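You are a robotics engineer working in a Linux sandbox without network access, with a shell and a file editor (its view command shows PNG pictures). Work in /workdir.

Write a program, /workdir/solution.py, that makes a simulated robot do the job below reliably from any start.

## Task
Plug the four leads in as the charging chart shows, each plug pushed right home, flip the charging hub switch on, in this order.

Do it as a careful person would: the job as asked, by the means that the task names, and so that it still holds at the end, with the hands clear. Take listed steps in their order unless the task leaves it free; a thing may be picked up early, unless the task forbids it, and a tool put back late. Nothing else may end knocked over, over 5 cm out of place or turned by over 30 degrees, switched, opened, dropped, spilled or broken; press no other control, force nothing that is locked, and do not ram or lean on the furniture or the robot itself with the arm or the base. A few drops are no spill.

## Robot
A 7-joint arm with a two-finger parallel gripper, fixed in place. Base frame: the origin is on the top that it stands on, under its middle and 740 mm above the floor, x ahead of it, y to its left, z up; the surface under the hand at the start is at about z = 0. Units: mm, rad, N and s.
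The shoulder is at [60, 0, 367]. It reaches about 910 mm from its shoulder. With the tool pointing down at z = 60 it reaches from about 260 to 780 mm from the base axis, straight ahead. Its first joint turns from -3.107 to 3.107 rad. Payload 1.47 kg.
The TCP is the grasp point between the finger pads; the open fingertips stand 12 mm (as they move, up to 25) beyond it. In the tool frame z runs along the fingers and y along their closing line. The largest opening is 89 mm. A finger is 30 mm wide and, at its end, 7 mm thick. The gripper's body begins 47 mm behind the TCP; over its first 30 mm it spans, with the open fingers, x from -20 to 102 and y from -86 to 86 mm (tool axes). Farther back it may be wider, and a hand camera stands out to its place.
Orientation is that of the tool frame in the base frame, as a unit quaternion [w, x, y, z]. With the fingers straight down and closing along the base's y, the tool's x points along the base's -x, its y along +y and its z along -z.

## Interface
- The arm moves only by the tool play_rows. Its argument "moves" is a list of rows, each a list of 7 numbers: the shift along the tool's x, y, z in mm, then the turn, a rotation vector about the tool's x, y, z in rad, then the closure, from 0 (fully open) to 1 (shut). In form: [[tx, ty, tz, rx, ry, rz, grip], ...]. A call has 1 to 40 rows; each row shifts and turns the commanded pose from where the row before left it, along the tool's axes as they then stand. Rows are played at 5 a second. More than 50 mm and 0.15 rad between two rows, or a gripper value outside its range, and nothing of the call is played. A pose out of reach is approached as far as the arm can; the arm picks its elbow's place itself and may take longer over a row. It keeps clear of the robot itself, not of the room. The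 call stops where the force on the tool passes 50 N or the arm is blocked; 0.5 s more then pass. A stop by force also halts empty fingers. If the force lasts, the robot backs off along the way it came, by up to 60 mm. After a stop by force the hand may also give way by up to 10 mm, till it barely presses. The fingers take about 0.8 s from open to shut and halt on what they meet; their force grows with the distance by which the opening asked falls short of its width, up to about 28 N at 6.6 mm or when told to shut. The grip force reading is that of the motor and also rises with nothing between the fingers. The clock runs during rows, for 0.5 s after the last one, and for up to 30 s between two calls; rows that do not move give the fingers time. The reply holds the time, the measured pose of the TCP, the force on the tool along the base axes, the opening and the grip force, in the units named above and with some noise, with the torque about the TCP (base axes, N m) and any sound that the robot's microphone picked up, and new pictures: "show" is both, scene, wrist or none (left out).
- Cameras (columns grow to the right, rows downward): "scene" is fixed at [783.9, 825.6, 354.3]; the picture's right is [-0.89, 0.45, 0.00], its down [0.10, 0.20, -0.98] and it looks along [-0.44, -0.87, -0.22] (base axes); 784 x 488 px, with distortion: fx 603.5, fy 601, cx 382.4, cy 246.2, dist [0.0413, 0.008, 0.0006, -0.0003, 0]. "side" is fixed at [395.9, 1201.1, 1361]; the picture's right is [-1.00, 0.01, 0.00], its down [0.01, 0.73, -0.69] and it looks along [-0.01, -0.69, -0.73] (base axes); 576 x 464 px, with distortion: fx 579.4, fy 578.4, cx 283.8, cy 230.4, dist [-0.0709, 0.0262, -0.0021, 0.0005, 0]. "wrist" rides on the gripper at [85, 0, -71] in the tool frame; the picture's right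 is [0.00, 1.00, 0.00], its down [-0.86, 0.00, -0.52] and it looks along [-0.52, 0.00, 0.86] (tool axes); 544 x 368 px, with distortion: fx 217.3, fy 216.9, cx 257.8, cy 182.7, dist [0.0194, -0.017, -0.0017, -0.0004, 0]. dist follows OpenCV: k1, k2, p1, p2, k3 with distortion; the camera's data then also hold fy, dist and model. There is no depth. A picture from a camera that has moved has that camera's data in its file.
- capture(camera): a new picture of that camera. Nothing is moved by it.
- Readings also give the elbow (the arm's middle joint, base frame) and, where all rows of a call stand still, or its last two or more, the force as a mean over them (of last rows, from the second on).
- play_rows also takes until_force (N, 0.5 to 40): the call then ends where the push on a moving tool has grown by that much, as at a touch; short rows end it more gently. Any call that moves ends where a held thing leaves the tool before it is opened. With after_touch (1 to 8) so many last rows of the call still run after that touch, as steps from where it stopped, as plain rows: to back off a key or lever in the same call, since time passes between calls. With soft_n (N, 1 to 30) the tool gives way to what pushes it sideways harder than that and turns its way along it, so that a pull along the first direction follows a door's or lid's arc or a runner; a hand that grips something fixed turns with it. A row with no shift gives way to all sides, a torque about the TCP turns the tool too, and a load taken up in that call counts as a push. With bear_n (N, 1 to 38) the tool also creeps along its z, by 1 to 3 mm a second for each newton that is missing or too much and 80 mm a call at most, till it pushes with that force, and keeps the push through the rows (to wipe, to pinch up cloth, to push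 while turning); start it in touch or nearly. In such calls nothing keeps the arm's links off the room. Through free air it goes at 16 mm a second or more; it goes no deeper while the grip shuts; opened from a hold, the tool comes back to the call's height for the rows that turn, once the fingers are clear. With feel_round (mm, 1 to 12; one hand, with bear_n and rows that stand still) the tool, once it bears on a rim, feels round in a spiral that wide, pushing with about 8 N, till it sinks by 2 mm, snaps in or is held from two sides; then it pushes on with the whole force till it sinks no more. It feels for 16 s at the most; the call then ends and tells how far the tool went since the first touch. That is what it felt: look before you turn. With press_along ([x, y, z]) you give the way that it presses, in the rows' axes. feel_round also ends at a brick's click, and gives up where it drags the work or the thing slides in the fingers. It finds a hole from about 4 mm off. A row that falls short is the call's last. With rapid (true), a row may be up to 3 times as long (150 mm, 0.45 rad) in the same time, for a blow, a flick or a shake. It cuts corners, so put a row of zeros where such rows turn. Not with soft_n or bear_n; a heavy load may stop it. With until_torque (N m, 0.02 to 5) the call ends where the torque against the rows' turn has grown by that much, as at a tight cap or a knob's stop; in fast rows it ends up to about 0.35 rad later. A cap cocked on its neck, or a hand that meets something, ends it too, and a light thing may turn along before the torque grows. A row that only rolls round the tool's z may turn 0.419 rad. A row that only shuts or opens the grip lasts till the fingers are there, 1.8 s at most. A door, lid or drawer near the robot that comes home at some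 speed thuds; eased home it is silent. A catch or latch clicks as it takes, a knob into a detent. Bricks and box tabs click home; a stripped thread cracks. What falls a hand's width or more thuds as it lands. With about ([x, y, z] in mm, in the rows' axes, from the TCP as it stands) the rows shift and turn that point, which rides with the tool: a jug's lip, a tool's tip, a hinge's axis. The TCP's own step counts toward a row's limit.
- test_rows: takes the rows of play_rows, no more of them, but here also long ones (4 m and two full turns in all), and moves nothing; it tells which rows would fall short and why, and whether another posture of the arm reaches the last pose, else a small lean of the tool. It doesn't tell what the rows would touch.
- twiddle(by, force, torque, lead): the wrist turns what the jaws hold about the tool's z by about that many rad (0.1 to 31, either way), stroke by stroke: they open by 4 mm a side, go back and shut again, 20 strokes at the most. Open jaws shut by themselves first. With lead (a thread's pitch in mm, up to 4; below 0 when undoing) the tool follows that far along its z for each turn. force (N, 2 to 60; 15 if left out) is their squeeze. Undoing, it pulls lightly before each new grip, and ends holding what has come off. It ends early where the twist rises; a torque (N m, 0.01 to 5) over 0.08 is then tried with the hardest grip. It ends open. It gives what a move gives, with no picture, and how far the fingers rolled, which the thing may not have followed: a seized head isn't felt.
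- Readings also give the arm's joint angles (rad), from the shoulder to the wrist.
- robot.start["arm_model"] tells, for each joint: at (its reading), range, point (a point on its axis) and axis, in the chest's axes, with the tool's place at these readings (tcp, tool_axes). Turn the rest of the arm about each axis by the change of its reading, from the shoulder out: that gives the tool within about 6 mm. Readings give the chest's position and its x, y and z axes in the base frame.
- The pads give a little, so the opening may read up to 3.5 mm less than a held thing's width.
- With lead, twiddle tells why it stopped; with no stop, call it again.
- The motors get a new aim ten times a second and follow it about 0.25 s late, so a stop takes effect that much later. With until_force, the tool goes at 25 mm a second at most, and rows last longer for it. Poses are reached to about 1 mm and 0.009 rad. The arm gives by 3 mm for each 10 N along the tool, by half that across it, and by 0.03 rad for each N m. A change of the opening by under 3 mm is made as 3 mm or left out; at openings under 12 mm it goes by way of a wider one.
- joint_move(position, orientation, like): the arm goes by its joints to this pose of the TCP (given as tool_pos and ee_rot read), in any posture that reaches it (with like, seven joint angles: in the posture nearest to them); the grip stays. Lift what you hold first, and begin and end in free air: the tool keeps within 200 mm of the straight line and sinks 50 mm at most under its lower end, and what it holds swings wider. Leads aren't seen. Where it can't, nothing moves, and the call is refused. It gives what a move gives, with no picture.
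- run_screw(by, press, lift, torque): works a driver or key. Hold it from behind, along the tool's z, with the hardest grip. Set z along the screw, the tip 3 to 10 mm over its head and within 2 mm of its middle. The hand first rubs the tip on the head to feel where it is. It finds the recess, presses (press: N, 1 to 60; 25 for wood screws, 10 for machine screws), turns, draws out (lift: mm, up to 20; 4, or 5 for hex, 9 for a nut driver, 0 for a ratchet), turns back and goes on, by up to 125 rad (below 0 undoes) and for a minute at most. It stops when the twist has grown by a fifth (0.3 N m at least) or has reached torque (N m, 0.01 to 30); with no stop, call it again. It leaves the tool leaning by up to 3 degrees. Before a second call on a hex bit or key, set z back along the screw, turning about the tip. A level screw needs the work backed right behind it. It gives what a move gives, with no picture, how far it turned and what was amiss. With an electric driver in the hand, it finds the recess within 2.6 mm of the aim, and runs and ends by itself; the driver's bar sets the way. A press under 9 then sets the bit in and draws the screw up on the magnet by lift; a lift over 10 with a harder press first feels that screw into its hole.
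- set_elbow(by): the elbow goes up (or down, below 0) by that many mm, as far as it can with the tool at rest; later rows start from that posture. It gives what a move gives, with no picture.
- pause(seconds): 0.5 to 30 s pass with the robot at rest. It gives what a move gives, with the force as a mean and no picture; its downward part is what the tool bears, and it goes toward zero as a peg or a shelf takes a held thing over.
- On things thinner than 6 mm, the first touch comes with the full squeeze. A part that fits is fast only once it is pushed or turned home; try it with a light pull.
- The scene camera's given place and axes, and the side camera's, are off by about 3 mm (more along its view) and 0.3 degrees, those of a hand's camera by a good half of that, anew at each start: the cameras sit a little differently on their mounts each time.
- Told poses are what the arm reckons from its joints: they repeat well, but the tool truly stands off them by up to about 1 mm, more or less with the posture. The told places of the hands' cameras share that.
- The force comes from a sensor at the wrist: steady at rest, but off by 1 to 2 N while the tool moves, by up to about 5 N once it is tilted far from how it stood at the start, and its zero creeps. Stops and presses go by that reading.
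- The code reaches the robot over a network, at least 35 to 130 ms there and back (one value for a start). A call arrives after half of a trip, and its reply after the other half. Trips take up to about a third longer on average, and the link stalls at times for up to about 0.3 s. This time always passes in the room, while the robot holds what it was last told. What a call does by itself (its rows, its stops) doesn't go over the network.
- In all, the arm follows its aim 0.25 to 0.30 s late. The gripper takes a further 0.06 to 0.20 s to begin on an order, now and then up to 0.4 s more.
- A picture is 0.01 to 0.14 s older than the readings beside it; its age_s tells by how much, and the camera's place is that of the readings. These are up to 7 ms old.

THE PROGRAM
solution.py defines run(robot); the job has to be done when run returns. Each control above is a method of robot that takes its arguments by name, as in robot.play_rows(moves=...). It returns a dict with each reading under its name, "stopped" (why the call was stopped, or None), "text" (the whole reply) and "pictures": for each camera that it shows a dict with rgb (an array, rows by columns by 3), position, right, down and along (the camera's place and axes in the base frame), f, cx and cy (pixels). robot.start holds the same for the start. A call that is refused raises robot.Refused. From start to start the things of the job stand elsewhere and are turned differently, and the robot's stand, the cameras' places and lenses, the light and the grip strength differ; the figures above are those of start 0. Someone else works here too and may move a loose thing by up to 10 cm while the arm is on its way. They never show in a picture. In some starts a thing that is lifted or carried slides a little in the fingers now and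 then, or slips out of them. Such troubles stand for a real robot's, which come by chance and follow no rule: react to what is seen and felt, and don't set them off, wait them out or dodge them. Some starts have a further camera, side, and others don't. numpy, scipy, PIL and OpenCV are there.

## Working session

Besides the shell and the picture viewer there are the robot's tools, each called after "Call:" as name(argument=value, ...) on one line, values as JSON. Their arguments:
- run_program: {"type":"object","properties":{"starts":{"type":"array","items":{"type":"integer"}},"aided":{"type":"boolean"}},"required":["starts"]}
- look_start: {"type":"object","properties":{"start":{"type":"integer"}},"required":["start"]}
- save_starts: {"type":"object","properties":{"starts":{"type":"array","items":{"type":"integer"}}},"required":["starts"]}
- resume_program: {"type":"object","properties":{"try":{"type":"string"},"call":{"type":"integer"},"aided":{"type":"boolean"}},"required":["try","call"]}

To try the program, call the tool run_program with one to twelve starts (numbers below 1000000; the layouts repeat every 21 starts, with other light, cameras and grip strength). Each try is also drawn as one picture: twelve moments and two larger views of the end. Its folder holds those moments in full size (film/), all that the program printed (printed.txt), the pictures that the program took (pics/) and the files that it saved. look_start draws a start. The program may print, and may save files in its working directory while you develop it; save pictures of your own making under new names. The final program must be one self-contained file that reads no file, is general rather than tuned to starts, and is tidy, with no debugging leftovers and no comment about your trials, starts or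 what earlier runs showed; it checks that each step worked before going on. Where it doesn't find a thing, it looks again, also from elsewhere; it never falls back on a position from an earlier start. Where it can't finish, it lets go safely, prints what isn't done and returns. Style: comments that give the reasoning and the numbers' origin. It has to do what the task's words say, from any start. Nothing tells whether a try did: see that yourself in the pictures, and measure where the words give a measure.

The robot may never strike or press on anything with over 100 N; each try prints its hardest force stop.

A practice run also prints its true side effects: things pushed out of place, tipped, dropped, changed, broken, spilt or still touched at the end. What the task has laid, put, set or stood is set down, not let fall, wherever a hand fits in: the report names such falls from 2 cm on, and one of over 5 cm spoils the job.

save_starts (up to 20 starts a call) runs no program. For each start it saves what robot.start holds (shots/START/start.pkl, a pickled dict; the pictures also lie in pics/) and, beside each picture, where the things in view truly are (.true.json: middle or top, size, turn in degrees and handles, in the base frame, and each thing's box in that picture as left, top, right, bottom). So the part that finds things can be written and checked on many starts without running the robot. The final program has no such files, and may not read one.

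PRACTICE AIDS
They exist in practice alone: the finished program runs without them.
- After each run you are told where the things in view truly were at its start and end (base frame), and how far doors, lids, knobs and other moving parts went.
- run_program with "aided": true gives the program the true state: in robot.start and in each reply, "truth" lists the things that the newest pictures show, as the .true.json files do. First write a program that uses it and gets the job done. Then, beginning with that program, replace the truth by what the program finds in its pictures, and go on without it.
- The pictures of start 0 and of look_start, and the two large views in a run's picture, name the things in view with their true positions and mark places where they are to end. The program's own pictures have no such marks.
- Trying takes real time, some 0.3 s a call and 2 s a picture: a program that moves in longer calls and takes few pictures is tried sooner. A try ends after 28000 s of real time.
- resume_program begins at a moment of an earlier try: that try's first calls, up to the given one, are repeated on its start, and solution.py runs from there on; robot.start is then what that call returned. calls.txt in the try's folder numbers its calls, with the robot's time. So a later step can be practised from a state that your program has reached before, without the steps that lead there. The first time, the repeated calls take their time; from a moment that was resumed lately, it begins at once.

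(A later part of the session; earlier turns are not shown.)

```bash
cd /workdir && wc -l src/*.py && cat build.sh && cat src/a_head.py src/b_arm.py
```

```text
   118 src/a_head.py
   197 src/b_arm.py
   222 src/c_plugs.py
    75 src/d_room.py
   225 src/e_sight.py
    78 src/f_hand.py
   293 src/g_job.py
   629 src/h_work.py
    14 src/i_run.py
  1851 total
#!/bin/sh
# dev build: sh build.sh dev_job.py ; final: sh build.sh
cd /workdir
if [ -n "$1" ]; then cat src/*.py dev_rec.py "$@" > solution.py; else cat src/*.py > solution.py; fi
python3 -m py_compile solution.py
"""Plug four leads into a charging hub and its docks as the chart shows, then switch the hub on.

The hand camera finds the hub, the docks, the chart and the plugs. Each plug is taken from above
by its sides, measured in the fingers, lined up with its socket and pushed till it snaps home.
A plug that lies badly is first laid out in the open. Units are mm, rad and N.
"""
import collections
import itertools

import cv2
import numpy as np
from scipy import ndimage
from scipy.optimize import least_squares
from scipy.spatial.transform import Rotation

UP = np.array([0.0, 0.0, 1.0])


class Trouble(Exception):
    """A step did not work out; the caller looks again or tries another way."""


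# ---------------------------------------------------------------- geometry

def unit(v):
    return v / np.linalg.norm(v)


def heading(yaw):
    return np.array([np.cos(yaw), np.sin(yaw), 0.0])


def wrap(angle):
    return (angle + np.pi) % (2 * np.pi) - np.pi


def turn(rotvec):
    return cv2.Rodrigues(np.asarray(rotvec, float))[0]


def turn_between(a, b):
    """The rotation vector, in a's axes, that takes the frame a to the frame b."""
    return Rotation.from_matrix(a.T @ b).as_rotvec()


def yaw_of(v):
    return np.arctan2(v[1], v[0])


def frame(yaw, roll=0.0, dip=0.0):
    """Axes of a thing whose x points along yaw, dips below the level, and is what it is rolled about."""
    return turn([0, 0, yaw]) @ turn([0, dip, 0]) @ turn([roll, 0, 0])


def tool_frame(yaw, lean=0.0, roll=0.0):
    """Fingers down and the camera looking along yaw; lean puts the fingertips ahead of the wrist."""
    return frame(yaw, roll) @ turn([0, -lean, 0]) @ np.diag([-1.0, 1.0, -1.0])


def box_points(x, y, z, spacing=14.0):
    """Points spread over the faces of the box that spans the three ranges."""
    axes = [np.linspace(a, b, int(np.ceil(abs(b - a) / spacing)) + 1) for a, b in (x, y, z)]
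    grid = np.stack(np.meshgrid(*axes, indexing="ij"), -1)
    shell = np.ones(grid.shape[:3], bool)
    shell[1:-1, 1:-1, 1:-1] = False
    return grid[shell]


def box_distance(points, low, high):
    """Distance of points from an axis-aligned box, below zero inside it."""
    d = np.maximum(low - points, points - high)
    return np.linalg.norm(np.maximum(d, 0), axis=-1) + np.minimum(d.max(-1), 0)


class View:
    """A picture with its camera's model; shift corrects the camera's told place."""

    def __init__(self, picture, shift=0.0):
        self.rgb = np.asarray(picture["rgb"], np.float32)
        self.place = np.asarray(picture["position"], float) + shift
        u, _, v = np.linalg.svd(np.array([picture[k] for k in ("right", "down", "along")], float))
        self.axes = u @ v
        self.focal = np.array([picture["f"], picture.get("fy", picture["f"])])
        self.centre = np.array([picture["cx"], picture["cy"]]) - 0.5       # counted from the first pixel's middle
        self.dist = np.asarray(picture.get("dist", np.zeros(5)), float)
        self.free = np.ones(self.rgb.shape[:2], np.float32)     # 0 where the hand hides the room
        self.leads = np.zeros_like(self.free)                   # 1 where a lead shows; see paint

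    def pixel(self, points):
        q = (np.asarray(points, float) - self.place) @ self.axes.T
        depth = np.maximum(q[..., 2], 1.0)
        x, y = q[..., 0] / depth, q[..., 1] / depth
        k1, k2, p1, p2, k3 = self.dist
        r = np.minimum(x * x + y * y, 2.6)      # the lens model folds back beyond the picture's corners
        g = 1 + r * (k1 + r * (k2 + r * k3))
        bent = np.stack([x * g + 2 * p1 * x * y + p2 * (r + 2 * x * x),
                         y * g + p1 * (r + 2 * y * y) + 2 * p2 * x * y], -1)
        return bent * self.focal + self.centre

    def ray(self, pixels):
        pixels = np.asarray(pixels, float)
        matrix = np.array([[self.focal[0], 0, self.centre[0]], [0, self.focal[1], self.centre[1]], [0, 0, 1]])
        flat = cv2.undistortPoints(pixels.reshape(-1, 1, 2), matrix, self.dist).reshape(pixels.shape)
        rays = np.concatenate([flat, np.ones(flat.shape[:-1] + (1,))], -1) @ self.axes
        return rays / np.linalg.norm(rays, axis=-1, keepdims=True)

    def on_plane(self, pixels, point, normal):
        rays = self.ray(pixels)
        return self.place + rays * ((point - self.place) @ normal / (rays @ normal))[..., None]

    def sample(self, image, points):
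        """The image's values where a grid of points shows; zero outside the picture."""
        at = np.clip(self.pixel(points), -9, 9999).astype(np.float32)
        return cv2.remap(image, at[..., 0], at[..., 1], cv2.INTER_LINEAR)


def plane_grid(origin, across, along, columns, rows):
    return origin + columns[None, :, None] * across + rows[:, None, None] * along


# ---------------------------------------------------------------- the arm

FULL_OPENING = 89.0
FINGER_HALF = 15.0                          # a finger is 30 wide
CAMERA_AT = np.array([85.0, 0.0, -70.0])    # the hand camera's place in the tool frame
SWIVELS = (0.7, 0.4, 1.05)           # elbow swung this far to the right: clear of the shoulder's and wrist's dead points
FOLD = 2.85         # the robot swings its joints only into postures whose elbow is folded less than this
NEUTRAL = np.array([-1.3, 0.6, 1.4, 2.45, -1.0, 0.8, -1.5])     # such a posture, ahead of the base


def finger_reach(gap):
    """How far the fingertips stand beyond the TCP; felt on the table at five openings."""
    return np.interp(gap, [0, 27, 44, 70, 89], [25.6, 25.6, 24.3, 19.5, 13.0])


def hand_boxes(gap):
    """The hand as boxes in the tool frame, measured in side pictures; the fingertips come first."""
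    tip, inner = finger_reach(gap), gap / 2
    knuckle = 62 + 24 * gap / FULL_OPENING
    boxes = []
    for x, y, z in (((-15, 15), (inner, inner + 7), (tip - 14, tip)),
                    ((-16, 16), (inner, inner + 14), (tip - 45, tip - 14)),
                    ((-13, 13), (inner, (inner + knuckle) / 2 + 8), (tip - 58, tip - 42)),
                    ((-13, 13), (min(inner, 20), knuckle), (-65, tip - 58))):
        boxes += [(x, y, z), (x, (-y[1], -y[0]), z)]
    return boxes + [((-28, 28), (-52, 52), (-85, -44)), ((-39, 39), (-56, 56), (-150, -85)),
                    ((-59, -39), (-22, 22), (-117, -80)),       # a box on the body's front
                    ((72, 108), (-16, 16), (-96, -61)),         # the camera
                    ((39, 75), (-7, 7), (-125, -85)),           # its strut
                    ((-42, 42), (-42, 42), (-260, -150))]       # the wrist


class Kinematics:
    """The arm's joints as robot.start describes them."""

    def __init__(self, start):
        model, chest = start["arm_model"], np.array(start["chest position"])
        self.zero, self.limits = np.array(model["at"]), np.array(model["range"])
        self.points = np.array(model["point"]) + chest
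        self.axes = np.array([unit(np.array(a)) for a in model["axis"]])
        self.tcp, self.tool = np.array(model["tcp"]) + chest, np.array(model["tool_axes"]).T

    def forward(self, joints):
        """The tool's place and axes, and a point on each joint's axis."""
        rot, shift, points = np.eye(3), np.zeros(3), []
        for point, axis, angle in zip(self.points, self.axes, joints - self.zero):
            points.append(rot @ point + shift)
            step = turn(axis * angle)
            shift = shift + rot @ (point - step @ point)
            rot = rot @ step
        return rot @ self.tcp + shift, rot @ self.tool, np.array(points)

    @staticmethod
    def swivel(points):
        """How far the elbow is swung to the right about the line from shoulder to wrist."""
        line = unit(points[5] - points[1])
        up = unit(UP - line * line[2])
        elbow = points[3] - points[1]
        return np.arctan2(elbow @ np.cross(line, up), elbow @ up)

    def solve(self, place, axes, swivel, joints=NEUTRAL):
        """Joint angles for a pose, followed out from a known posture; None if it is too far."""
        def miss(joints, goal, goal_axes):
            p, r, points = self.forward(joints)
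            return np.r_[p - goal, 200 * turn_between(goal_axes, r), 60 * (self.swivel(points) - swivel)]

        first, first_axes, _ = self.forward(joints)
        spin = turn_between(first_axes, axes)
        for share in (0.33, 0.67, 1.0):
            goal = (first + share * (place - first), first_axes @ turn(share * spin))
            fit = least_squares(miss, joints, args=goal, max_nfev=15)
            joints = fit.x
        return joints if np.abs(fit.fun[:6]).max() < 1 else None

    def posture(self, place, axes, may_flip=True):
        """Joint angles for a pose with room to spare at every joint; None if there are none.

        Where the last joint's range ends, a wrist that is flipped over takes it to the range's middle,
        at the cost of 150 in reach. Failing that, the hand is turned the long way round."""
        spare = np.array([0.07] * 6 + [0.13])
        for swivel in SWIVELS:
            joints = self.solve(place, axes, swivel)
            if joints is None:
                continue
            options = [joints, np.r_[joints[:6], wrap(joints[6])]]
            if may_flip and -4.0 < joints[6] < -2.8:
                options.insert(0, self.solve(place, axes, swivel, joints * [1, 1, 1, 1, 1, -1, 1] + [0, 0, 0, 0, np.pi, 0, np.pi]))
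            for joints in options:
                if joints is not None and np.all((joints > self.limits[:, 0] + spare) & (joints < self.limits[:, 1] - spare)):
                    return joints
        return None

    def nudged(self, joints, place):
        """The posture nearest to the given one that has the TCP at about this place."""
        low, high = self.limits[:, 0] + 0.1, self.limits[:, 1] - 0.1
        high[3] = FOLD
        return least_squares(lambda trial: np.r_[self.forward(trial)[0] - place, 80 * (trial - joints)],
                             np.clip(joints, low, high), bounds=(low, high), max_nfev=12).x


class Arm:
    """Moves in the base frame, keeping track of the commanded pose that the rows add to."""

    def __init__(self, robot):
        self.robot = robot
        self.kinematics = Kinematics(robot.start)
        self.camera_shift = np.zeros(3)     # true less told place of the hand camera, tool frame
        self.opening = FULL_OPENING
        self.sounds = ""
        self.note(robot.start)
        self.aim, self.aim_axes = self.place, self.axes

    def note(self, reply):
        w, x, y, z = reply["ee_rot"]
        self.place = np.array(reply["tool_pos"], float)
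        self.axes = Rotation.from_quat([x, y, z, w]).as_matrix()
        self.force = np.array(reply["force"], float)
        self.gap = reply["finger_gap"]
        self.joints = np.array(reply["joint angles"], float)
        self.stopped = reply["stopped"]
        self.sounds += " ".join(line for line in reply["text"].splitlines() if line.startswith("heard"))

    def is_at(self, place, axes):
        return np.linalg.norm(self.place - place) < 8 and np.linalg.norm(turn_between(self.axes, axes)) < 0.04

    def heard(self, sound):
        return sound in self.sounds

    def rows(self, poses, step=40.0, spin=0.13, start=None):
        place, axes = start or (self.aim, self.aim_axes)
        closure = float(np.clip(1 - self.opening / FULL_OPENING, 0, 1))
        rows = []
        for goal, goal_axes in poses:
            shift, rotvec = goal - place, turn_between(axes, goal_axes)
            count = int(max(1, np.ceil(np.linalg.norm(shift) / step), np.ceil(np.linalg.norm(rotvec) / spin)))
            for k in range(count):
                now = axes @ turn(rotvec * k / count)
                rows.append([*map(float, now.T @ shift / count), *map(float, rotvec / count), closure])
            place, axes = goal, goal_axes
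        return rows

    def play(self, rows, **options):
        """Plays rows; False if the robot stopped early or fell short."""
        for first in range(0, len(rows), 40):
            part = rows[first:first + 40]
            self.note(self.robot.play_rows(moves=part, **options))
            for row in part:
                self.aim = self.aim + self.aim_axes @ row[:3]
                self.aim_axes = self.aim_axes @ turn(row[3:6])
            off, twist = self.place - self.aim, turn_between(self.aim_axes, self.axes)
            load = np.linalg.norm(self.force)
            # The arm gives by up to 0.7 mm for each newton; more than that is a row that fell short.
            short = np.linalg.norm(off) > 4 + 0.8 * load or np.linalg.norm(twist) > 0.04 + 0.003 * load
            if self.stopped or short:
                self.aim, self.aim_axes = self.place, self.axes
                return False
            if load < 2.5:      # in free air the readings scatter round the robot's aim: follow them slowly
                self.aim, self.aim_axes = self.aim + 0.3 * off, self.aim_axes @ turn(0.3 * twist)
        return True

    def move(self, poses, step=40.0, spin=0.13, **options):
        return self.play(self.rows(poses, step, spin), **options)

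    def shift(self, by, step=40.0, **options):
        return self.move([(self.aim + by, self.aim_axes)], step, **options)

    def reaches(self, poses):
        """Whether the robot says that it can follow these poses from where it stands."""
        try:
            reply = self.robot.test_rows(moves=self.rows(poses, 400.0, 1.0))
        except self.robot.Refused:
            return False
        self.why = reply["text"]
        return "every row is in reach" in reply["text"]

    def grip(self, opening):
        self.opening = opening
        self.play(self.rows([(self.aim, self.aim_axes)] * 3))

    def take_posture(self, place, axes, joints):
        x, y, z, w = map(float, Rotation.from_matrix(axes).as_quat())
        self.note(self.robot.joint_move(position=[*map(float, place)], orientation=[w, x, y, z],
                                        like=[*map(float, joints)]))
        self.aim, self.aim_axes = self.place, self.axes

    def look(self):
        """A picture from the hand camera, with what the hand hides marked."""
        picture = self.robot.capture(camera="wrist")["pictures"]["wrist"]
        view = View(picture, self.axes @ self.camera_shift)
        for box in hand_boxes(self.gap)[:9]:
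            corners = np.array(list(itertools.product(*box))) @ self.axes.T + self.place
            outline = cv2.convexHull(np.clip(view.pixel(corners), -3000, 3000).round().astype(np.int32))
            cv2.fillConvexPoly(view.free, outline, 0.0)
        view.tool = (self.place, self.axes)
        return view
```

```bash
cd /workdir && cat src/h_work.py
```

```text
# ---------------------------------------------------------------- the job

ATTEMPTS = 60           # for all plugs together; each needs one, and one more for each time that it is laid out
LEAD_REACH = 370.0      # a plug can lie this far from its lead's other socket: 440 of cable, less the bends
PULL_LIMIT = 4.5        # a carry stops at this pull; a plug may come out of its socket from 5 N on
FLAT = 0.6              # a plug that lies flat is gripped to within this of its width; a turn of 5 degrees adds as much
GRIP_PUSH = 19.0        # pushed harder than about 27 N, a plug slides in the fingers
FULL_PUSH = 41.0        # plugs need up to 35 N and some for friction; the robot stops by itself at 50
SAG = 0.7               # a held plug hangs about this much lower than reckoned
ROLLS = (0.0, 0.25, 0.45, 0.6, 0.75)    # of the hand about a plug's axis, where it cannot reach upright
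# Where to try, left and up, when the tip meets the face: a honeycomb, as a socket takes a tip from 1.3 off.
SEARCH = ((0, 0), (0, 2), (0, -2), (-1.8, 1), (1.8, 1), (-1.8, -1), (1.8, -1),
          (0, 4), (-1.8, 3), (1.8, 3), (0, -4), (-1.8, -3), (1.8, -3))


class Job(Worker):

    # ---- taking and laying down

    def can_take(self, grasp):
        return (self.clearance([grasp.raised(0), grasp.raised(HOVER / 2)], grasp.opening) > 2
                and self.clearance([grasp.raised(HOVER)], grasp.opening) > 8
                and self.arm.kinematics.posture(*grasp.raised(HOVER)) is not None)

    def lower_fingers(self, grasp, stand_off):
        """Lowers the open fingers till they feel the table; they may end that much above it."""
        arm = self.arm
        arm.opening = grasp.opening
        arm.move([grasp.raised(HOVER), grasp.raised(45)])
        arm.move([grasp.raised(18)], until_force=3)
        self.settle(grasp.raised(16))
        arm.shift(-21 * UP, step=4, until_force=2.5)
        felt = arm.place[2] - grasp.place[2] + grasp.table + 0.7        # the arm gives by that much at the touch
        self.log("touch", (arm.place - grasp.place) @ frame(grasp.yaw), arm.force, arm.stopped)
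        if abs(felt - self.table) < 2:
            self.touches.append(felt)
        elif felt - self.table > stand_off:
            arm.move([grasp.raised(HOVER)])
            raise Trouble("a finger landed on something")
        arm.shift(0.7 * UP)

    def shut_flat(self, grasp, high=0.0, roll=0.0):
        """Shuts the fingers that much above the table, or so rolled, and presses the plug flat. Gives the tool's pose."""
        arm = self.arm
        place, axes = arm.place, arm.axes
        floor, tips = place[2], finger_reach(grasp.width) * axes[:, 2]
        if roll:
            rolled = turn(roll * heading(grasp.yaw))
            arm.move([(place + tips - rolled @ tips + 7 * UP, rolled @ axes)])
            arm.grip(grasp.width + 5)       # the narrower the fingers stand, the lower the pads get
            arm.shift(-12 * UP, step=2, until_force=2.5)
        elif high:
            arm.shift(high * UP)
        arm.grip(0.0)
        self.log("gap", arm.gap, high, roll)
        if roll:
            arm.move([(place + 9 * UP, axes)])
        # The pads hold a plug as it lay, even by its corners, until it slides between them: at about 27 N.
        for force in (24, 34) if (high or roll) and arm.gap > grasp.width - 2 else ():
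            arm.shift(-(arm.place[2] - floor + 18) * UP, step=0.7, until_force=force)
            arm.shift(6 * UP)
            arm.shift(-9 * UP, step=2, until_force=2.5)
            self.log("pressed", arm.gap, force, arm.place[2] - floor)
            place = np.r_[place[:2], arm.place[2] + 0.5]
            if arm.place[2] < floor + 1.5:
                break
        return place, axes

    def grip_sides(self, grasp, high):
        """Gets a plug flat between the pads and gives the tool's pose; None, with open fingers, if it won't lie so."""
        arm = self.arm
        self.lower_fingers(grasp, 2.5)
        low, pose = (arm.place, arm.aim_axes), self.shut_flat(grasp, high)
        # One that stands steeper than the pads' friction allows is turned on edge by them, unless they lean its way.
        rolls = [0.5, -0.5]
        for _ in range(3):
            over = arm.gap - grasp.width
            if abs(over) < FLAT:
                return pose
            if arm.gap < 7 or (over < 0 and not rolls):
                break
            arm.grip(grasp.opening)
            arm.move([low], until_force=4)
            # Held by its corners: each mm too much is about 2.5 that one edge stands up; 2 more are left to press.
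            pose = self.shut_flat(grasp, min(2.5 * over + 2, 7.0)) if over > 0 else self.shut_flat(grasp, roll=rolls.pop())
        if abs(arm.gap - grasp.width) < FLAT:
            return pose
        arm.move([low], until_force=2.5)
        self.let_go(grasp.opening + 2)
        return None

    def let_go(self, opening):
        self.arm.grip(opening)
        self.arm.shift(-22 * self.arm.axes[:, 2])
        self.rise(45)

    def lower_and_let_go(self, rise=0.7):
        self.arm.shift(-(self.arm.place[2] - self.table) * UP, until_force=2.5)
        self.arm.shift(rise * UP)
        self.let_go(self.arm.gap + 9)

    def lift(self, grasp, plug, view):
        """Lifts what is held; from under a lead it is first drawn out backward."""
        front = np.linalg.norm(plug.place[:2] - grasp.point[:2]) + plug.shape.tip
        ahead = plane_grid(np.r_[plug.at(plug.shape.tip)[:2], self.table + 8], -heading(plug.yaw),
                           heading(plug.yaw + np.pi / 2), np.arange(-2, min(max(front - 10, 16), 36)), np.arange(-13, 14))
        away = (grasp.place + 6 * UP - (min(front, 45) + 12) * heading(plug.yaw), grasp.axes)
        if (view.sample(view.leads, ahead) * plug.beside(view, ahead)).sum() > 20 and self.clearance([away]) > 3:
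            self.log("draw out")
            self.arm.move([away], until_force=PULL_LIMIT)
        return self.arm.shift((grasp.place[2] + CARRY - 5 - self.arm.aim[2]) * UP, until_force=PULL_LIMIT)

    def anchor(self, socket):
        """The socket that holds the other end of this socket's lead; None while that end is loose."""
        return next((s for s in self.station.sockets if s.colour == socket.colour and s.filled and s is not socket), None)

    def open_places(self, socket, plug, pivot, by_cable, least, overview):
        """Shifts and spins of the hand, best first, that bring a plug to free table with its cable straight behind it.

        Pushed back into its own cable a plug ends up tilted, so it is drawn away from a pivot on that cable.
        By the cable, the fingers hold the pivot itself and the plug is dragged along behind."""
        station, anchor = self.station, self.anchor(socket)
        clutter = overview.leads - 0.6 * overview.layers[plug.colour] + 0.15 * (1 - overview.free)
        options = []
        for reach, way in itertools.product(least + np.array([0, 25, 50, 85, 130, 190, 260]), np.arange(16) * np.pi / 8):
            shift = reach * heading(way)
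            line = (plug.middle - pivot.point + (-shift if by_cable else shift)) * [1, 1, 0]
            yaw = pivot.yaw + wrap(yaw_of(line) - pivot.yaw)
            if by_cable:
                middle, spin = pivot.point + shift + pivot.run * unit(line), yaw - pivot.yaw
                slack, taut = 2 * (pivot.run + least - np.linalg.norm(line)), (pivot.point + shift, pivot.run)
            else:
                middle, spin = plug.middle + shift, yaw - plug.yaw
                slack, taut = pivot.run + 10 - np.linalg.norm(line), (middle, 0)
            around = plane_grid(np.r_[middle[:2], self.table + 2], heading(yaw), heading(yaw + np.pi / 2),
                                np.arange(-36, 29, 2), np.arange(-26, 27, 2))
            (left, out, _), radius = station.local(middle), np.linalg.norm(middle[:2])
            limits = [80 - out, out - 320, 330 - radius, radius - 700]
            if anchor:      # on its own socket's side of the anchor, the cable need not cross itself again
                start, end = station.local(anchor.place)[0], station.local(socket.place)[0]
                limits += [np.linalg.norm(taut[0] - anchor.place) + taut[1] - LEAD_REACH, 0.1 * (30 - np.sign(end - start) * (left - start))]
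            cost = (4 * overview.sample(clutter, around).sum() + 5 * np.maximum(limits, 0).sum()
                    + 2 * max(slack, 0) + 0.2 * reach + 12 * abs(spin) + 100 * by_cable * max(abs(spin) - 1.2, 0)
                    + 150 * max(0.0, 1.0 - abs(wrap(yaw - yaw_of(middle) - 1.6))))      # there the last joint's range ends
            most = 1.6 if by_cable else 2.8
            options.append((cost, shift, np.clip(spin, -most, most), Grasp(middle - 6 * heading(yaw), yaw, plug.shape.width, 3.0, self.table)))
        return [option[1:] for option in sorted(options, key=lambda option: option[0])]

    def lay_down(self, socket, plug, pivot, by_cable, least, overview, roll=0.0):
        """Carries what is held to a place where the plug can be taken well, rolls it if asked, and lets go."""
        arm = self.arm
        tips = arm.aim + (finger_reach(arm.gap) - 8) * arm.aim_axes[:, 2]
        for shift, spin, next_grasp in self.open_places(socket, plug, pivot, by_cable, least, overview)[:50]:
            rolled = turn(spin * UP) @ turn(roll * heading(plug.yaw))
            over = tips + shift + rolled @ (arm.aim - tips)
            down = over - (tips[2] - self.table - 8 - 14 * abs(roll)) * UP
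            # Coming down on a slope takes up the cable that was lifted, which would else arch behind the plug.
            poses = [(place, rolled @ arm.aim_axes) for place in (over - (0 if by_cable else 30) * heading(plug.yaw + spin), down + 12 * UP, down)]
            if (self.clearance(along_path((arm.aim, arm.aim_axes), poses)[1:]) > 2 and self.can_take(next_grasp)
                    and arm.reaches(poses)):
                self.log("lay down", self.station.axes @ shift, spin, roll, pivot.run)
                arm.move(poses[:2], until_force=PULL_LIMIT)
                break
        else:
            self.log("no place", arm.joints, arm.why[:300])
        self.lower_and_let_go(0.7 + 4 * abs(roll))
        socket.balks = 0

    def take_anyhow(self, socket, plug, spots):
        """Shuts the fingers on the best of these (spot, cost) that they fit at; gives the grasp and its spot."""
        tilts = ((0, 0), (0.2, 0), (-0.2, 0), (0.4, 0), (-0.4, 0), (0, 0.2), (0, -0.2))
        options, barred = [], []
        for (spot, cost), spare, flip, (lean, roll) in itertools.product(spots, (5, 3), (0, np.pi), tilts):
            if roll and (spot.run or spare > 3):        # rolled fingers don't get low enough for a cable
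                continue
            low_corner = -25 * lean * heading(spot.yaw + flip)      # leaning fingers pinch with that corner only
            grasp = Grasp(spot.point - low_corner, spot.yaw + flip, CABLE if spot.run else plug.width, spare, self.table, lean, roll)
            cost += grasp.litter(spot.view, plug) + flip + 5 - spare + 15 * abs(lean) + 30 * abs(roll)
            cost += 15 * sum(np.linalg.norm(grasp.point - tried) < 12 for tried in socket.tried)
            options.append((cost, grasp, spot))
        for cost, grasp, spot in sorted(options, key=lambda option: option[0]):
            if len(barred) > 4 or any(grasp.is_like(other) for other in barred) or not self.can_take(grasp):
                continue
            self.log("lay out", cost, round(grasp.width), np.linalg.norm(grasp.point - plug.place))
            socket.tried.append(grasp.point)
            self.arm.opening = grasp.opening
            try:
                self.travel(*grasp.raised(HOVER))
            except Trouble:
                barred.append(grasp)
                continue
            self.lower_fingers(grasp, 7.0)
            self.arm.grip(0.0)
            self.log("gap", self.arm.gap)
            if self.arm.gap > 1.5:
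                return grasp, spot
            self.let_go(grasp.opening)
            raise Trouble("the fingers caught nothing")
        raise Trouble("the hand does not fit at the plug")

    def draw_from_under(self, socket, plug, under, views):
        """Takes the cable beyond the lead that it runs under, and pulls till the plug has come through."""
        cable = follow_cable([under.view, *views], plug, self.table, under.run + 130)
        _, spot = self.take_anyhow(socket, plug, [(spot, 0.2 * spot.run) for spot in cable if spot.run > under.run + 20])
        self.arm.shift((CARRY - 5) * UP, until_force=PULL_LIMIT)
        # The plug trails from the crossing, and the lead on top of it is dragged along for a while.
        self.lay_down(socket, plug.moved(under.point - plug.middle), spot, True, 70.0, views[-1])

    def bend_anew(self, anchor):
        """Lifts a plug that is held on edge over its lead's seated end, till the cable is just taut, and brings it back.

        A cable keeps a bend, and lies with that bend flat. The new one is in the plug's flat, so the plug lies flat too."""
        arm, station = self.arm, self.station
        start, foot = (arm.aim, arm.aim_axes), anchor.place - (BODY + 15) * station.inward
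        ways = [unit(UP + 0.27 * heading(station.yaw + np.pi + aside)) for aside in (0, -0.7, 0.7, -1.3, 1.3)]
        for way, spin in itertools.product(sorted(ways, key=lambda way: way @ (foot - arm.aim)), (0, 0.7, -0.7)):
            poses = [(foot + length * way, turn(spin * UP) @ start[1]) for length in (280, 480)]
            if self.clearance(along_path(start, poses)) > 5 and arm.reaches(poses):
                if arm.move(poses[:1], until_force=PULL_LIMIT):
                    arm.move(poses[1:], until_force=3)
                    self.log("CAGE", arm.force, np.linalg.norm(arm.place - foot))
                    arm.move(poses[:1], until_force=PULL_LIMIT)
                arm.move([start], until_force=PULL_LIMIT)
                return

    def lay_out(self, socket, plug, view, overview):
        """Takes a plug that lies badly wherever the fingers fit, by its body or its cable, and lays it in the open."""
        cable = follow_cable([view, overview], plug, self.table, 260)
        spots = [(Spot(plug.at(-back), plug.yaw, 0, view), 0.3 * abs(back - HOLD_AT)) for back in (HOLD_AT, 4, 12, 27)]
        spots += [(spot, 6 + 0.15 * spot.run + 40 * bool(plug.roll)) for spot in cable[1:]]
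        grasp, spot = self.take_anyhow(socket, plug, spots)
        start, gap, roll = self.arm.aim, self.arm.gap, 0.0
        rolled = not spot.run and not plug.shape.round and 8 < gap and abs(gap - plug.shape.width) > FLAT
        if rolled:
            # On edge or cornerwise: a straightened cable rights it. If not, it is rolled over, each way in turn.
            roll = (0.0, 0.7, -0.7)[socket.tumbles % 3]
            socket.tumbles += 1
        self.lift(grasp, plug, view)
        if rolled and socket.tumbles > 3 and not roll and gap < plug.shape.width and self.anchor(socket):
< truncated lines 242-345 >
... arm.sounds, depths = "", []
            self.log("try", left, up, self.station.local(arm.place)[1] + depth())
            self.push(GRIP_PUSH, 3.0, stuck)
            if entered():
                if not arm.heard("snap"):   # easing off has freed the side loads that jam a plug
                    self.log("caught")
                    self.push(GRIP_PUSH + 3, 3.0, stuck)
                return
        self.settle(self.before(socket, held, out, roll=roll))
        raise Trouble("the tip did not find its socket")

    def push_from_behind(self, socket):
        """Pushes a plug that sticks in its socket by its shoulders, with the fingers either side of the cable."""
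        arm, station = self.arm, self.station
        behind = socket.place + self.table * UP - (socket.shape.tip + BODY + 5 + FINGER_HALF) * station.inward
        arm.grip(socket.shape.width + 9)
        for roll, lean in itertools.product(self.rolls(socket.place, ROLLS), (0.06, LEAN, -0.08)):
            axes = tool_frame(station.yaw, lean, roll)
            place = behind - (finger_reach(0) - 7.5) * axes[:, 2]
            if np.linalg.norm(place - arm.place) > 55:
                try:
                    self.travel(place + 55 * UP, axes)
                except Trouble:
                    continue
            if arm.reaches([(place - 3 * station.inward, axes), (place + 40 * station.inward, axes)]):
                break
        else:
            raise Trouble("no room behind the plug")
        self.log("behind", roll, lean)
        arm.move([(place, axes)], until_force=6)
        self.settle((place, axes))
        arm.grip(7.0)       # the strain relief is 7 thick at the body
        if arm.gap > 9.5:
            raise Trouble("the fingers did not get behind the plug")
        self.look("behind")
        arm.sounds = ""
        self.push(FULL_PUSH, 1.5, lambda push: station.local(arm.place)[1] < BODY + FINGER_HALF - 6)
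        arm.shift(-2 * station.inward)

    def check_hold(self, held, tag):
        """Makes sure that the plug sits in the fingers as it did; gives the picture."""
        arm = self.arm
        for again in range(3):
            if again:       # what lies behind the plug may have misled the last picture
                step = 8 * UP - 30 * self.station.inward
                arm.shift(step if self.clearance([(arm.aim + step, arm.aim_axes)]) > 4 else 10 * UP, until_force=PULL_LIMIT)
            view = self.look(tag)
            slide = held.slide(view)
            self.log("slide", slide, arm.gap)
            # A plug that sits well shows its ends within 4 pixels of these offsets, whatever the light.
            if np.abs(slide - [-0.7, -1.3]).max() < 5 and arm.gap > held.shape.width - 3:
                return view
        raise Trouble("the plug has slipped")

    def pick_up(self, socket, plug, view):
        """Takes a plug for plugging in; None if it does not lie well for that."""
        arm = self.arm
        grasps = [Grasp(plug.at(-HOLD_AT), plug.yaw, plug.shape.width, spare, self.table) for spare in (5.0, 3.0)]
        litter = [grasp.litter(view, plug) for grasp in grasps]
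        self.log("litter", np.array(litter))
        grasp = grasps[1] if litter[0] > litter[1] + 3 else grasps[0]
        bearable = 25 if socket.tumbles else 10     # a plug that lies cornerwise shows beyond its outline
        if min(litter) > bearable or plug.misfit > 0.3 or plug.roll or not self.can_take(grasp):
            return None
        arm.opening = grasp.opening
        try:
            self.travel(*grasp.raised(HOVER), may_flip=np.linalg.norm(socket.place[:2]) < 620)
        except Trouble:
            return None
        again = plug.fitted([self.look("hover")])
        self.log("hover", again)
        if again.misfit > 0.4 or np.linalg.norm(again.middle - plug.middle) > 12:
            raise Trouble("the plug has been moved")
        # The slanting view shifts a raised plug along its length, so that comes from the view from above.
        rise = (again.place - plug.place) @ heading(plug.yaw)
        if rise > 4:
            return None
        high = bool(plug.dip) * (plug.at(-HOLD_AT)[2] - self.table - plug.shape.height / 2 + 1)
        plug = again.moved(-rise * heading(plug.yaw)).resting(self.table, 0.0)
        for lean in (LEAN, LEAST_LEAN):
            grasp = Grasp(plug.at(-HOLD_AT), plug.yaw, plug.shape.width, (grasp.opening - grasp.width) / 2, self.table, lean)
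            try:
                self.route(socket, Held(plug, grasp.place, grasp.axes), grasp.raised(CARRY - 5))
                break
            except Trouble:
                pass
        else:
            return None
        pose = self.grip_sides(grasp, high)
        if pose is None:
            return None
        self.lift(grasp, plug, view)
        return Held(plug, *pose)

    def plug_in(self, socket, plug, overview):
        arm = self.arm
        plug, view = self.examine(socket, plug)
        # While the lead's other end is loose, that end comes through by itself from under what lies farther off.
        under = socket.drawn < 3 and self.underpass(plug, view, overview, 330 if self.anchor(socket) else 130)
        if under:
            self.log("under", under.run, self.station.local(under.point))
            socket.drawn += 1
            return self.draw_from_under(socket, plug, under, [view, overview])
        held = None if socket.balks % 3 == 2 else self.pick_up(socket, plug, view)     # twice in vain: lay it elsewhere
        if held is None:
            socket.failures += 1
            return self.lay_out(socket, plug, view, overview)
        self.held = held
        try:
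            self.check_hold(held, "lifted")
            poses, roll, out = self.route(socket, held, (arm.aim, arm.aim_axes))
            if not arm.move(poses, until_force=PULL_LIMIT):
                self.log(arm.stopped, arm.force)
                raise Trouble("the lead is caught")
            view = self.check_hold(held, "ready")
            # Seen between the fingers the socket's side offset is exact; its height is better known from the table.
            seen = spot_socket(view, self.station, socket, 4.5)
            aside = 0.0 if seen is None else np.clip((seen - socket.place) @ self.station.left, -2.5, 2.5)
            self.log("seen", None if seen is None else self.station.axes @ (seen - socket.place))
            socket.place = socket.place + aside * self.station.left
            self.enter(socket, held, roll, out)
        except Trouble:
            self.look("trouble")
            self.put_back(socket, held, overview)
            raise
        socket.filled, socket.pushes = True, 0
        gripped = arm.place, arm.aim_axes
        self.finish(socket, arm.heard("snap"))
        if not socket.home:
            self.finish(socket)
        if not socket.home and socket.jams < 3:
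            self.take_out(socket, held, gripped, overview)

    def finish(self, socket, snapped=False):
        """Pushes a plug that sticks in its socket right home, unless it has snapped in already, and leaves it."""
        try:
            if not snapped:
                socket.pushes += 1
                self.push_from_behind(socket)
            # One that three times takes the full push without a sound is taken to be home, if the last look agrees.
            socket.home = self.arm.heard("snap") or socket.pushes > 2
            self.log("finish", socket.name, socket.home)
        finally:
            self.let_go(socket.shape.width + 9)
            self.arm.sounds = ""

    def take_out(self, socket, held, gripped, overview):
        """Draws a plug that has jammed short of home out again, and lays it down to be taken afresh."""
        arm = self.arm
        socket.jams += 1
        self.travel(gripped[0] + 55 * UP, gripped[1])
        arm.move([gripped], until_force=6)
        arm.grip(0.0)
        arm.shift(-(socket.shape.tip + 12) * self.station.inward, step=2)
        self.log("taken out", arm.gap, arm.sounds)
        socket.filled = not self.holding()      # where it sits fast, it slides out of the fingers
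        self.put_back(socket, held, overview)

    # ---- the whole job

    def check(self, sockets):
        """Looks down on plugs that should be in, and notes those that are out or not right home."""
        for group in ([s for s in sockets if s in self.station.ports],
                      [s for s in sockets if self.station.local(s.place)[0] > HUB_HALF],
                      [s for s in sockets if self.station.local(s.place)[0] < -HUB_HALF]):
            if not group:
                continue
            left = self.station.local(np.mean([s.place for s in group], 0))[0]
            views = (self.look_at_row(left - back * np.sign(left), out, up, 0.0, "check")
                     for back, out, up in ((0, 125, 200), (60, 130, 220), (120, 140, 260)))
            outs = {}
            for view in filter(None, views):
                outs.update({socket: self.stands_out(socket, view) for socket in group})
                group = [socket for socket in group if outs[socket] is None or outs[socket] > 3.5]
                if not group:
                    break
            for socket, out in outs.items():
                if socket in group:
                    socket.filled, socket.home = out is not None, False

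    def next_plug(self, last):
        """Goes lead by lead, those next to the row first, since later cables pass over them.

        The hub's end goes first: that is the shorter way, and it doesn't take a cable across itself."""
        sockets = self.station.sockets
        begun = [s for s in sockets if not s.filled and s.failures < 5 and last and s.colour == last.colour]
        found = self.survey(lambda sure: bool(begun) and sure.issuperset(begun))
        if not found:
            raise Trouble("no loose plug is in sight")

        def cost(socket):
            plug, view = found[socket]
            litter = Grasp(plug.at(-HOLD_AT), plug.yaw, plug.shape.width, 3.0, self.table).litter(view, plug)
            row = plane_grid(self.station.at(0, -8, HUB_TOP), self.station.left, self.station.inward,
                             np.arange(-380, 380, 2.0), np.arange(0, 8, 2.0))
            draped = (view.sample(view.layers[socket.colour], row) > 0.8).sum() > 3
            lead = [found[s][0] for s in found if s.colour == socket.colour]
            ahead = [self.station.axes @ (other.middle - socket.place) for other in lead if other is not plug]
            buries = any(abs(left) < 45 and out < 130 for left, out, _ in ahead)    # its cable would hang over the other plug
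            return (0.5 * min(litter, 100) + 100 * plug.misfit + 30 * max(socket.failures - 4, 0) - 100 * draped
                    - 200 * (socket in begun) - 30 * (socket in self.station.ports) + 60 * buries
                    + 0.6 * np.mean([self.station.local(other.middle)[1] for other in lead]))

        socket = min(found, key=cost)
        self.log("next", socket.name, {s.name[-7:]: round(cost(s)) for s in found})
        return socket, *found[socket]

    def holding(self):
        return self.arm.opening == 0 and self.arm.gap > 1.5

    def plug_all(self):
        """True once all eight plugs have snapped home and are seen to be so."""
        sockets, last = self.station.sockets, None
        self.arm.grip(WIDE.width + 10)
        for _ in range(ATTEMPTS):
            socket = None
            try:
                if self.arm.heard("pop") or all(s.home for s in sockets):
                    self.arm.sounds = ""
                    self.check([s for s in sockets if s.filled])
                    if all(s.home for s in sockets):
                        return True
                short = [s for s in sockets if s.filled and not s.home and s.pushes < 6]
                if short:
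                    self.check(short[:1])
                    if short[0].filled:
                        self.finish(short[0])
                elif all(s.filled for s in sockets):
                    break
                else:
                    socket, plug, overview = self.next_plug(last)
                    last = socket
                    self.plug_in(socket, plug, overview)
            except (Trouble, self.arm.robot.Refused, ValueError, IndexError) as trouble:    # the last two: a hopeless fit
                self.log("TROUBLE", trouble if isinstance(trouble, Trouble) else __import__("traceback").format_exc())
                if socket:
                    socket.failures += 1
                    socket.balks += 1
                if self.holding():
                    self.lower_and_let_go()
        return False

    def rocker_shown(self, tag):
        """How many pixels of the red rocker the camera sees."""
        view = self.look(tag)
        tint = chroma(cv2.GaussianBlur(view.rgb, (0, 0), 0.7), self.white)
        red = (np.abs(np.angle(tint)) < 0.25) & (np.abs(tint) > 0.45)
        corners = np.array(list(itertools.product((-14, 14), (-18, 18), (-8, 4)))) + SWITCH_AT
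        shown = inside(view.pixel(corners @ self.station.axes + self.station.origin), np.argwhere(red)[:, ::-1]) > 0
        self.log("rocker", shown.sum())
        return shown.sum()

    def switch_on(self):
        """Presses the rocker's raised near end down with the edge of the shut fingers; True once it stays down."""
        arm = self.arm
        arm.grip(0.0)
        axes = tool_frame(self.station.yaw, 0.4)
        place = self.station.at(*SWITCH_AT + [0, 9, 1 + self.table]) - axes @ [FINGER_HALF, 0, finger_reach(0)]
        clear = place + 60 * UP - 40 * self.station.inward, axes
        self.travel(*clear)
        off = self.rocker_shown("switch0")
        for out in (0, 2, -1.5, 3.5):       # pressing this end again can never switch it off
            arm.move([(place + 15 * UP, axes)])
            self.settle((place + 5 * UP - out * self.station.inward, axes))
            arm.sounds, rest = "", arm.force[2]
            arm.shift(-10 * UP, step=0.5, until_force=1.5)
            touch = arm.place[2]
            for _ in range(24):
                push, sunk = arm.force[2] - rest, touch - arm.place[2]
                self.log("switch", self.station.axes @ (arm.place - place), arm.force, arm.sounds)
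                # Its end sinks by 3 and clicks on the way; it may need 35 N, and is at its stop when the push grows again.
                if push > 40 or (push > 8 and sunk > 1.5 and arm.heard("click")):
                    break
                arm.shift(-1.2 * UP)
            arm.move([(place + 15 * UP, axes), clear])
            if self.rocker_shown("switch1") > 1.15 * off:   # tipped toward the camera, it shows 30 % more
                return True
        return False

    def withdraw(self):
        """Sets down what is held and takes the hand clear of everything."""
        if self.holding():
            self.lower_and_let_go()
        if self.arm.place[2] < 200:
            self.rise(200 - self.arm.place[2])
```

```bash
cd /workdir && sed -n 238,348p src/h_work.py
```

```text
            roll = (0.0, 0.7, -0.7)[socket.tumbles % 3]
            socket.tumbles += 1
        self.lift(grasp, plug, view)
        if rolled and socket.tumbles > 3 and not roll and gap < plug.shape.width and self.anchor(socket):
            self.bend_anew(self.anchor(socket))
        moved = (self.arm.aim - start) * [1, 1, 0]
        by_cable, run = spot.run > 80, spot.run + (190 if rolled else 100)  # a shorter end of cable carries its plug stiffly
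        if by_cable:
            pivot = spot._replace(point=spot.point + moved)
        else:
            last = min(cable or [Spot(plug.middle, plug.yaw, 0, view)], key=lambda spot: abs(spot.run - run))
            lost = max(spot.run + 70 - last.run, 0)     # where the cable was lost from sight, it is taken to go straight on
            pivot = Spot(last.point - lost * heading(last.yaw), last.yaw, last.run + lost, view)
        self.lay_down(socket, plug.moved(moved), pivot, by_cable, 90.0 if rolled else 45.0, overview, roll)

    def put_back(self, socket, held, overview):
        """Lays a held plug on free table, to be taken afresh."""
        arm = self.arm
        if arm.gap < 3:
            return self.let_go(held.shape.width + 9)
        arm.shift((self.table + CARRY - held.front(arm)[2]) * UP, until_force=PULL_LIMIT)
        plug = held.plug(arm)
        upright = held.tool_pose(plug.place, frame(plug.yaw))
        for out in (0, 60, 120, 180):       # a hand that is rolled to reach far has to come nearer first
            pose = upright[0] - out * unit(plug.place * [1, 1, 0]), upright[1]
            if self.clearance([pose]) > 2 and arm.reaches([pose]):
                arm.move([pose], until_force=PULL_LIMIT)
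                break
        plug = held.plug(arm)
        anchor = self.anchor(socket)
        behind = plug.at(-140) if anchor is None else (plug.at(-140) + anchor.place - 120 * self.station.inward) / 2
        line = (plug.middle - behind) * [1, 1, 0]
        pivot = Spot(behind, plug.yaw + wrap(yaw_of(line) - plug.yaw), np.linalg.norm(line), overview)
        self.lay_down(socket, plug, pivot, False, 0.0, overview)

    # ---- carrying and pushing home

    def before(self, socket, held, out, left=0.0, up=0.0, roll=0.0):
        """The tool's pose with the plug's tip that far out from its socket."""
        front = socket.place + np.array([left, out + held.shape.tip, up + self.table + SAG]) @ self.station.axes
        return held.tool_pose(front, frame(self.station.yaw, roll))

    def route(self, socket, held, start):
        """A clear way that the arm can follow from the lifted plug to its socket, the roll and the tip's last distance."""
        short = wrap(self.station.yaw - yaw_of(start[1] @ held.axes[:, 0]))
        # The last joint turns against the yaw; where its range ends, the hand goes round the long way.
        sweeps = sorted((short, short - np.sign(short) * 2 * np.pi), key=lambda sweep: max(abs(self.arm.joints[6] - sweep), 3.0))
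        cramped = bool(np.linalg.norm(socket.place[:2]) < 330)  # there the camera comes close to the robot's foot
        rolls = self.rolls(socket.place, ROLLS if held.shape.round else ROLLS[:1])
        detours = [-wide * self.station.inward for wide in (0, 70, 140)] + [90 * self.off_foot(socket.place)] * cramped
        for sweep, roll, out in itertools.product(sweeps, rolls, (10, 6, 3) if cramped else (10,)):
            over = self.before(socket, held, out if cramped else out + 4, up=CARRY - SOCKET_HEIGHT, roll=roll)
            ends = [over, self.before(socket, held, out, roll=roll)]
            half = turn(sweep / 2 * UP) @ start[1]
            for by in detours:
                poses = [(start[0] + by, start[1]), ((start[0] + over[0]) / 2 + by, half), (over[0] + by, over[1])] + ends
                if self.clearance(along_path(start, poses[:-1]), held.shape.width, held.points()) < 4:
                    continue
                if self.arm.reaches([start] + poses + [self.before(socket, held, -held.shape.tip - 22, roll=roll)]):
                    self.log("route", np.degrees(sweep), roll, out, self.station.axes @ by)
                    return poses, roll, out
        raise Trouble("no way to the socket")

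    def settle(self, pose):
        """Moves till the measured pose is the one asked for: pushes leave the robot's aim a little off."""
        arm = self.arm
        arm.move([pose], step=10)
        for _ in range(2):
            miss = pose[0] - arm.place
            if np.linalg.norm(miss) < 0.8:
                break
            arm.shift(0.7 * miss)

    def push(self, limit, play, give_up):
        """Pushes inward in small steps till the snap or the limit, then eases off; gives way to side loads by up to play."""
        arm, inward, rest = self.arm, self.station.inward, self.arm.force
        across = self.station.axes[[0, 2]]
        # The arm gives by 0.3 mm for each newton at 500 from its shoulder, and by the lever's square elsewhere.
        gain = 0.2 * min(np.linalg.norm((arm.place - arm.kinematics.points[1])[:2]) / 500, 1.1) ** 2
        first = arm.place
        arm.shift(22 * inward, step=2, until_force=4)
        for _ in range(22):
            force, stray = arm.force - rest, across @ (arm.place - first)
            push = -force @ inward
            self.log("  push", round(self.station.local(arm.place)[1], 1), self.station.axes @ force, stray, arm.sounds)
            if arm.heard("snap") or push > limit or give_up(push):
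                break
            give = np.clip(gain * across @ force, -play - stray, play - stray)
            arm.shift(2.5 * inward + np.clip(give, -1.0, 1.0) @ across)
        arm.move([(arm.place, arm.aim_axes)], step=8)

    def enter(self, socket, held, roll, out):
        """Gets the tip into its socket, trying round it where it meets the face, and pushes as the grip allows."""
        arm = self.arm

        def depth():
            return (held.front(arm) - socket.place) @ self.station.inward + held.shape.tip

        def stuck(push):    # a tip that has entered goes on by 2 mm or more as the push grows to 11 N
            depths.append(depth())
            return depths[-1] > held.shape.tip + 3 or (push > 11 and not entered())

        def entered():
            return arm.heard("snap") or depths[-1] > min(depths[0] + 1.3, 2.5)

        for left, up in SEARCH:
            self.settle(self.before(socket, held, min(out, 6), left, up, roll))
            arm.sounds, depths = "", []
            self.log("try", left, up, self.station.local(arm.place)[1] + depth())
            self.push(GRIP_PUSH, 3.0, stuck)
            if entered():
```

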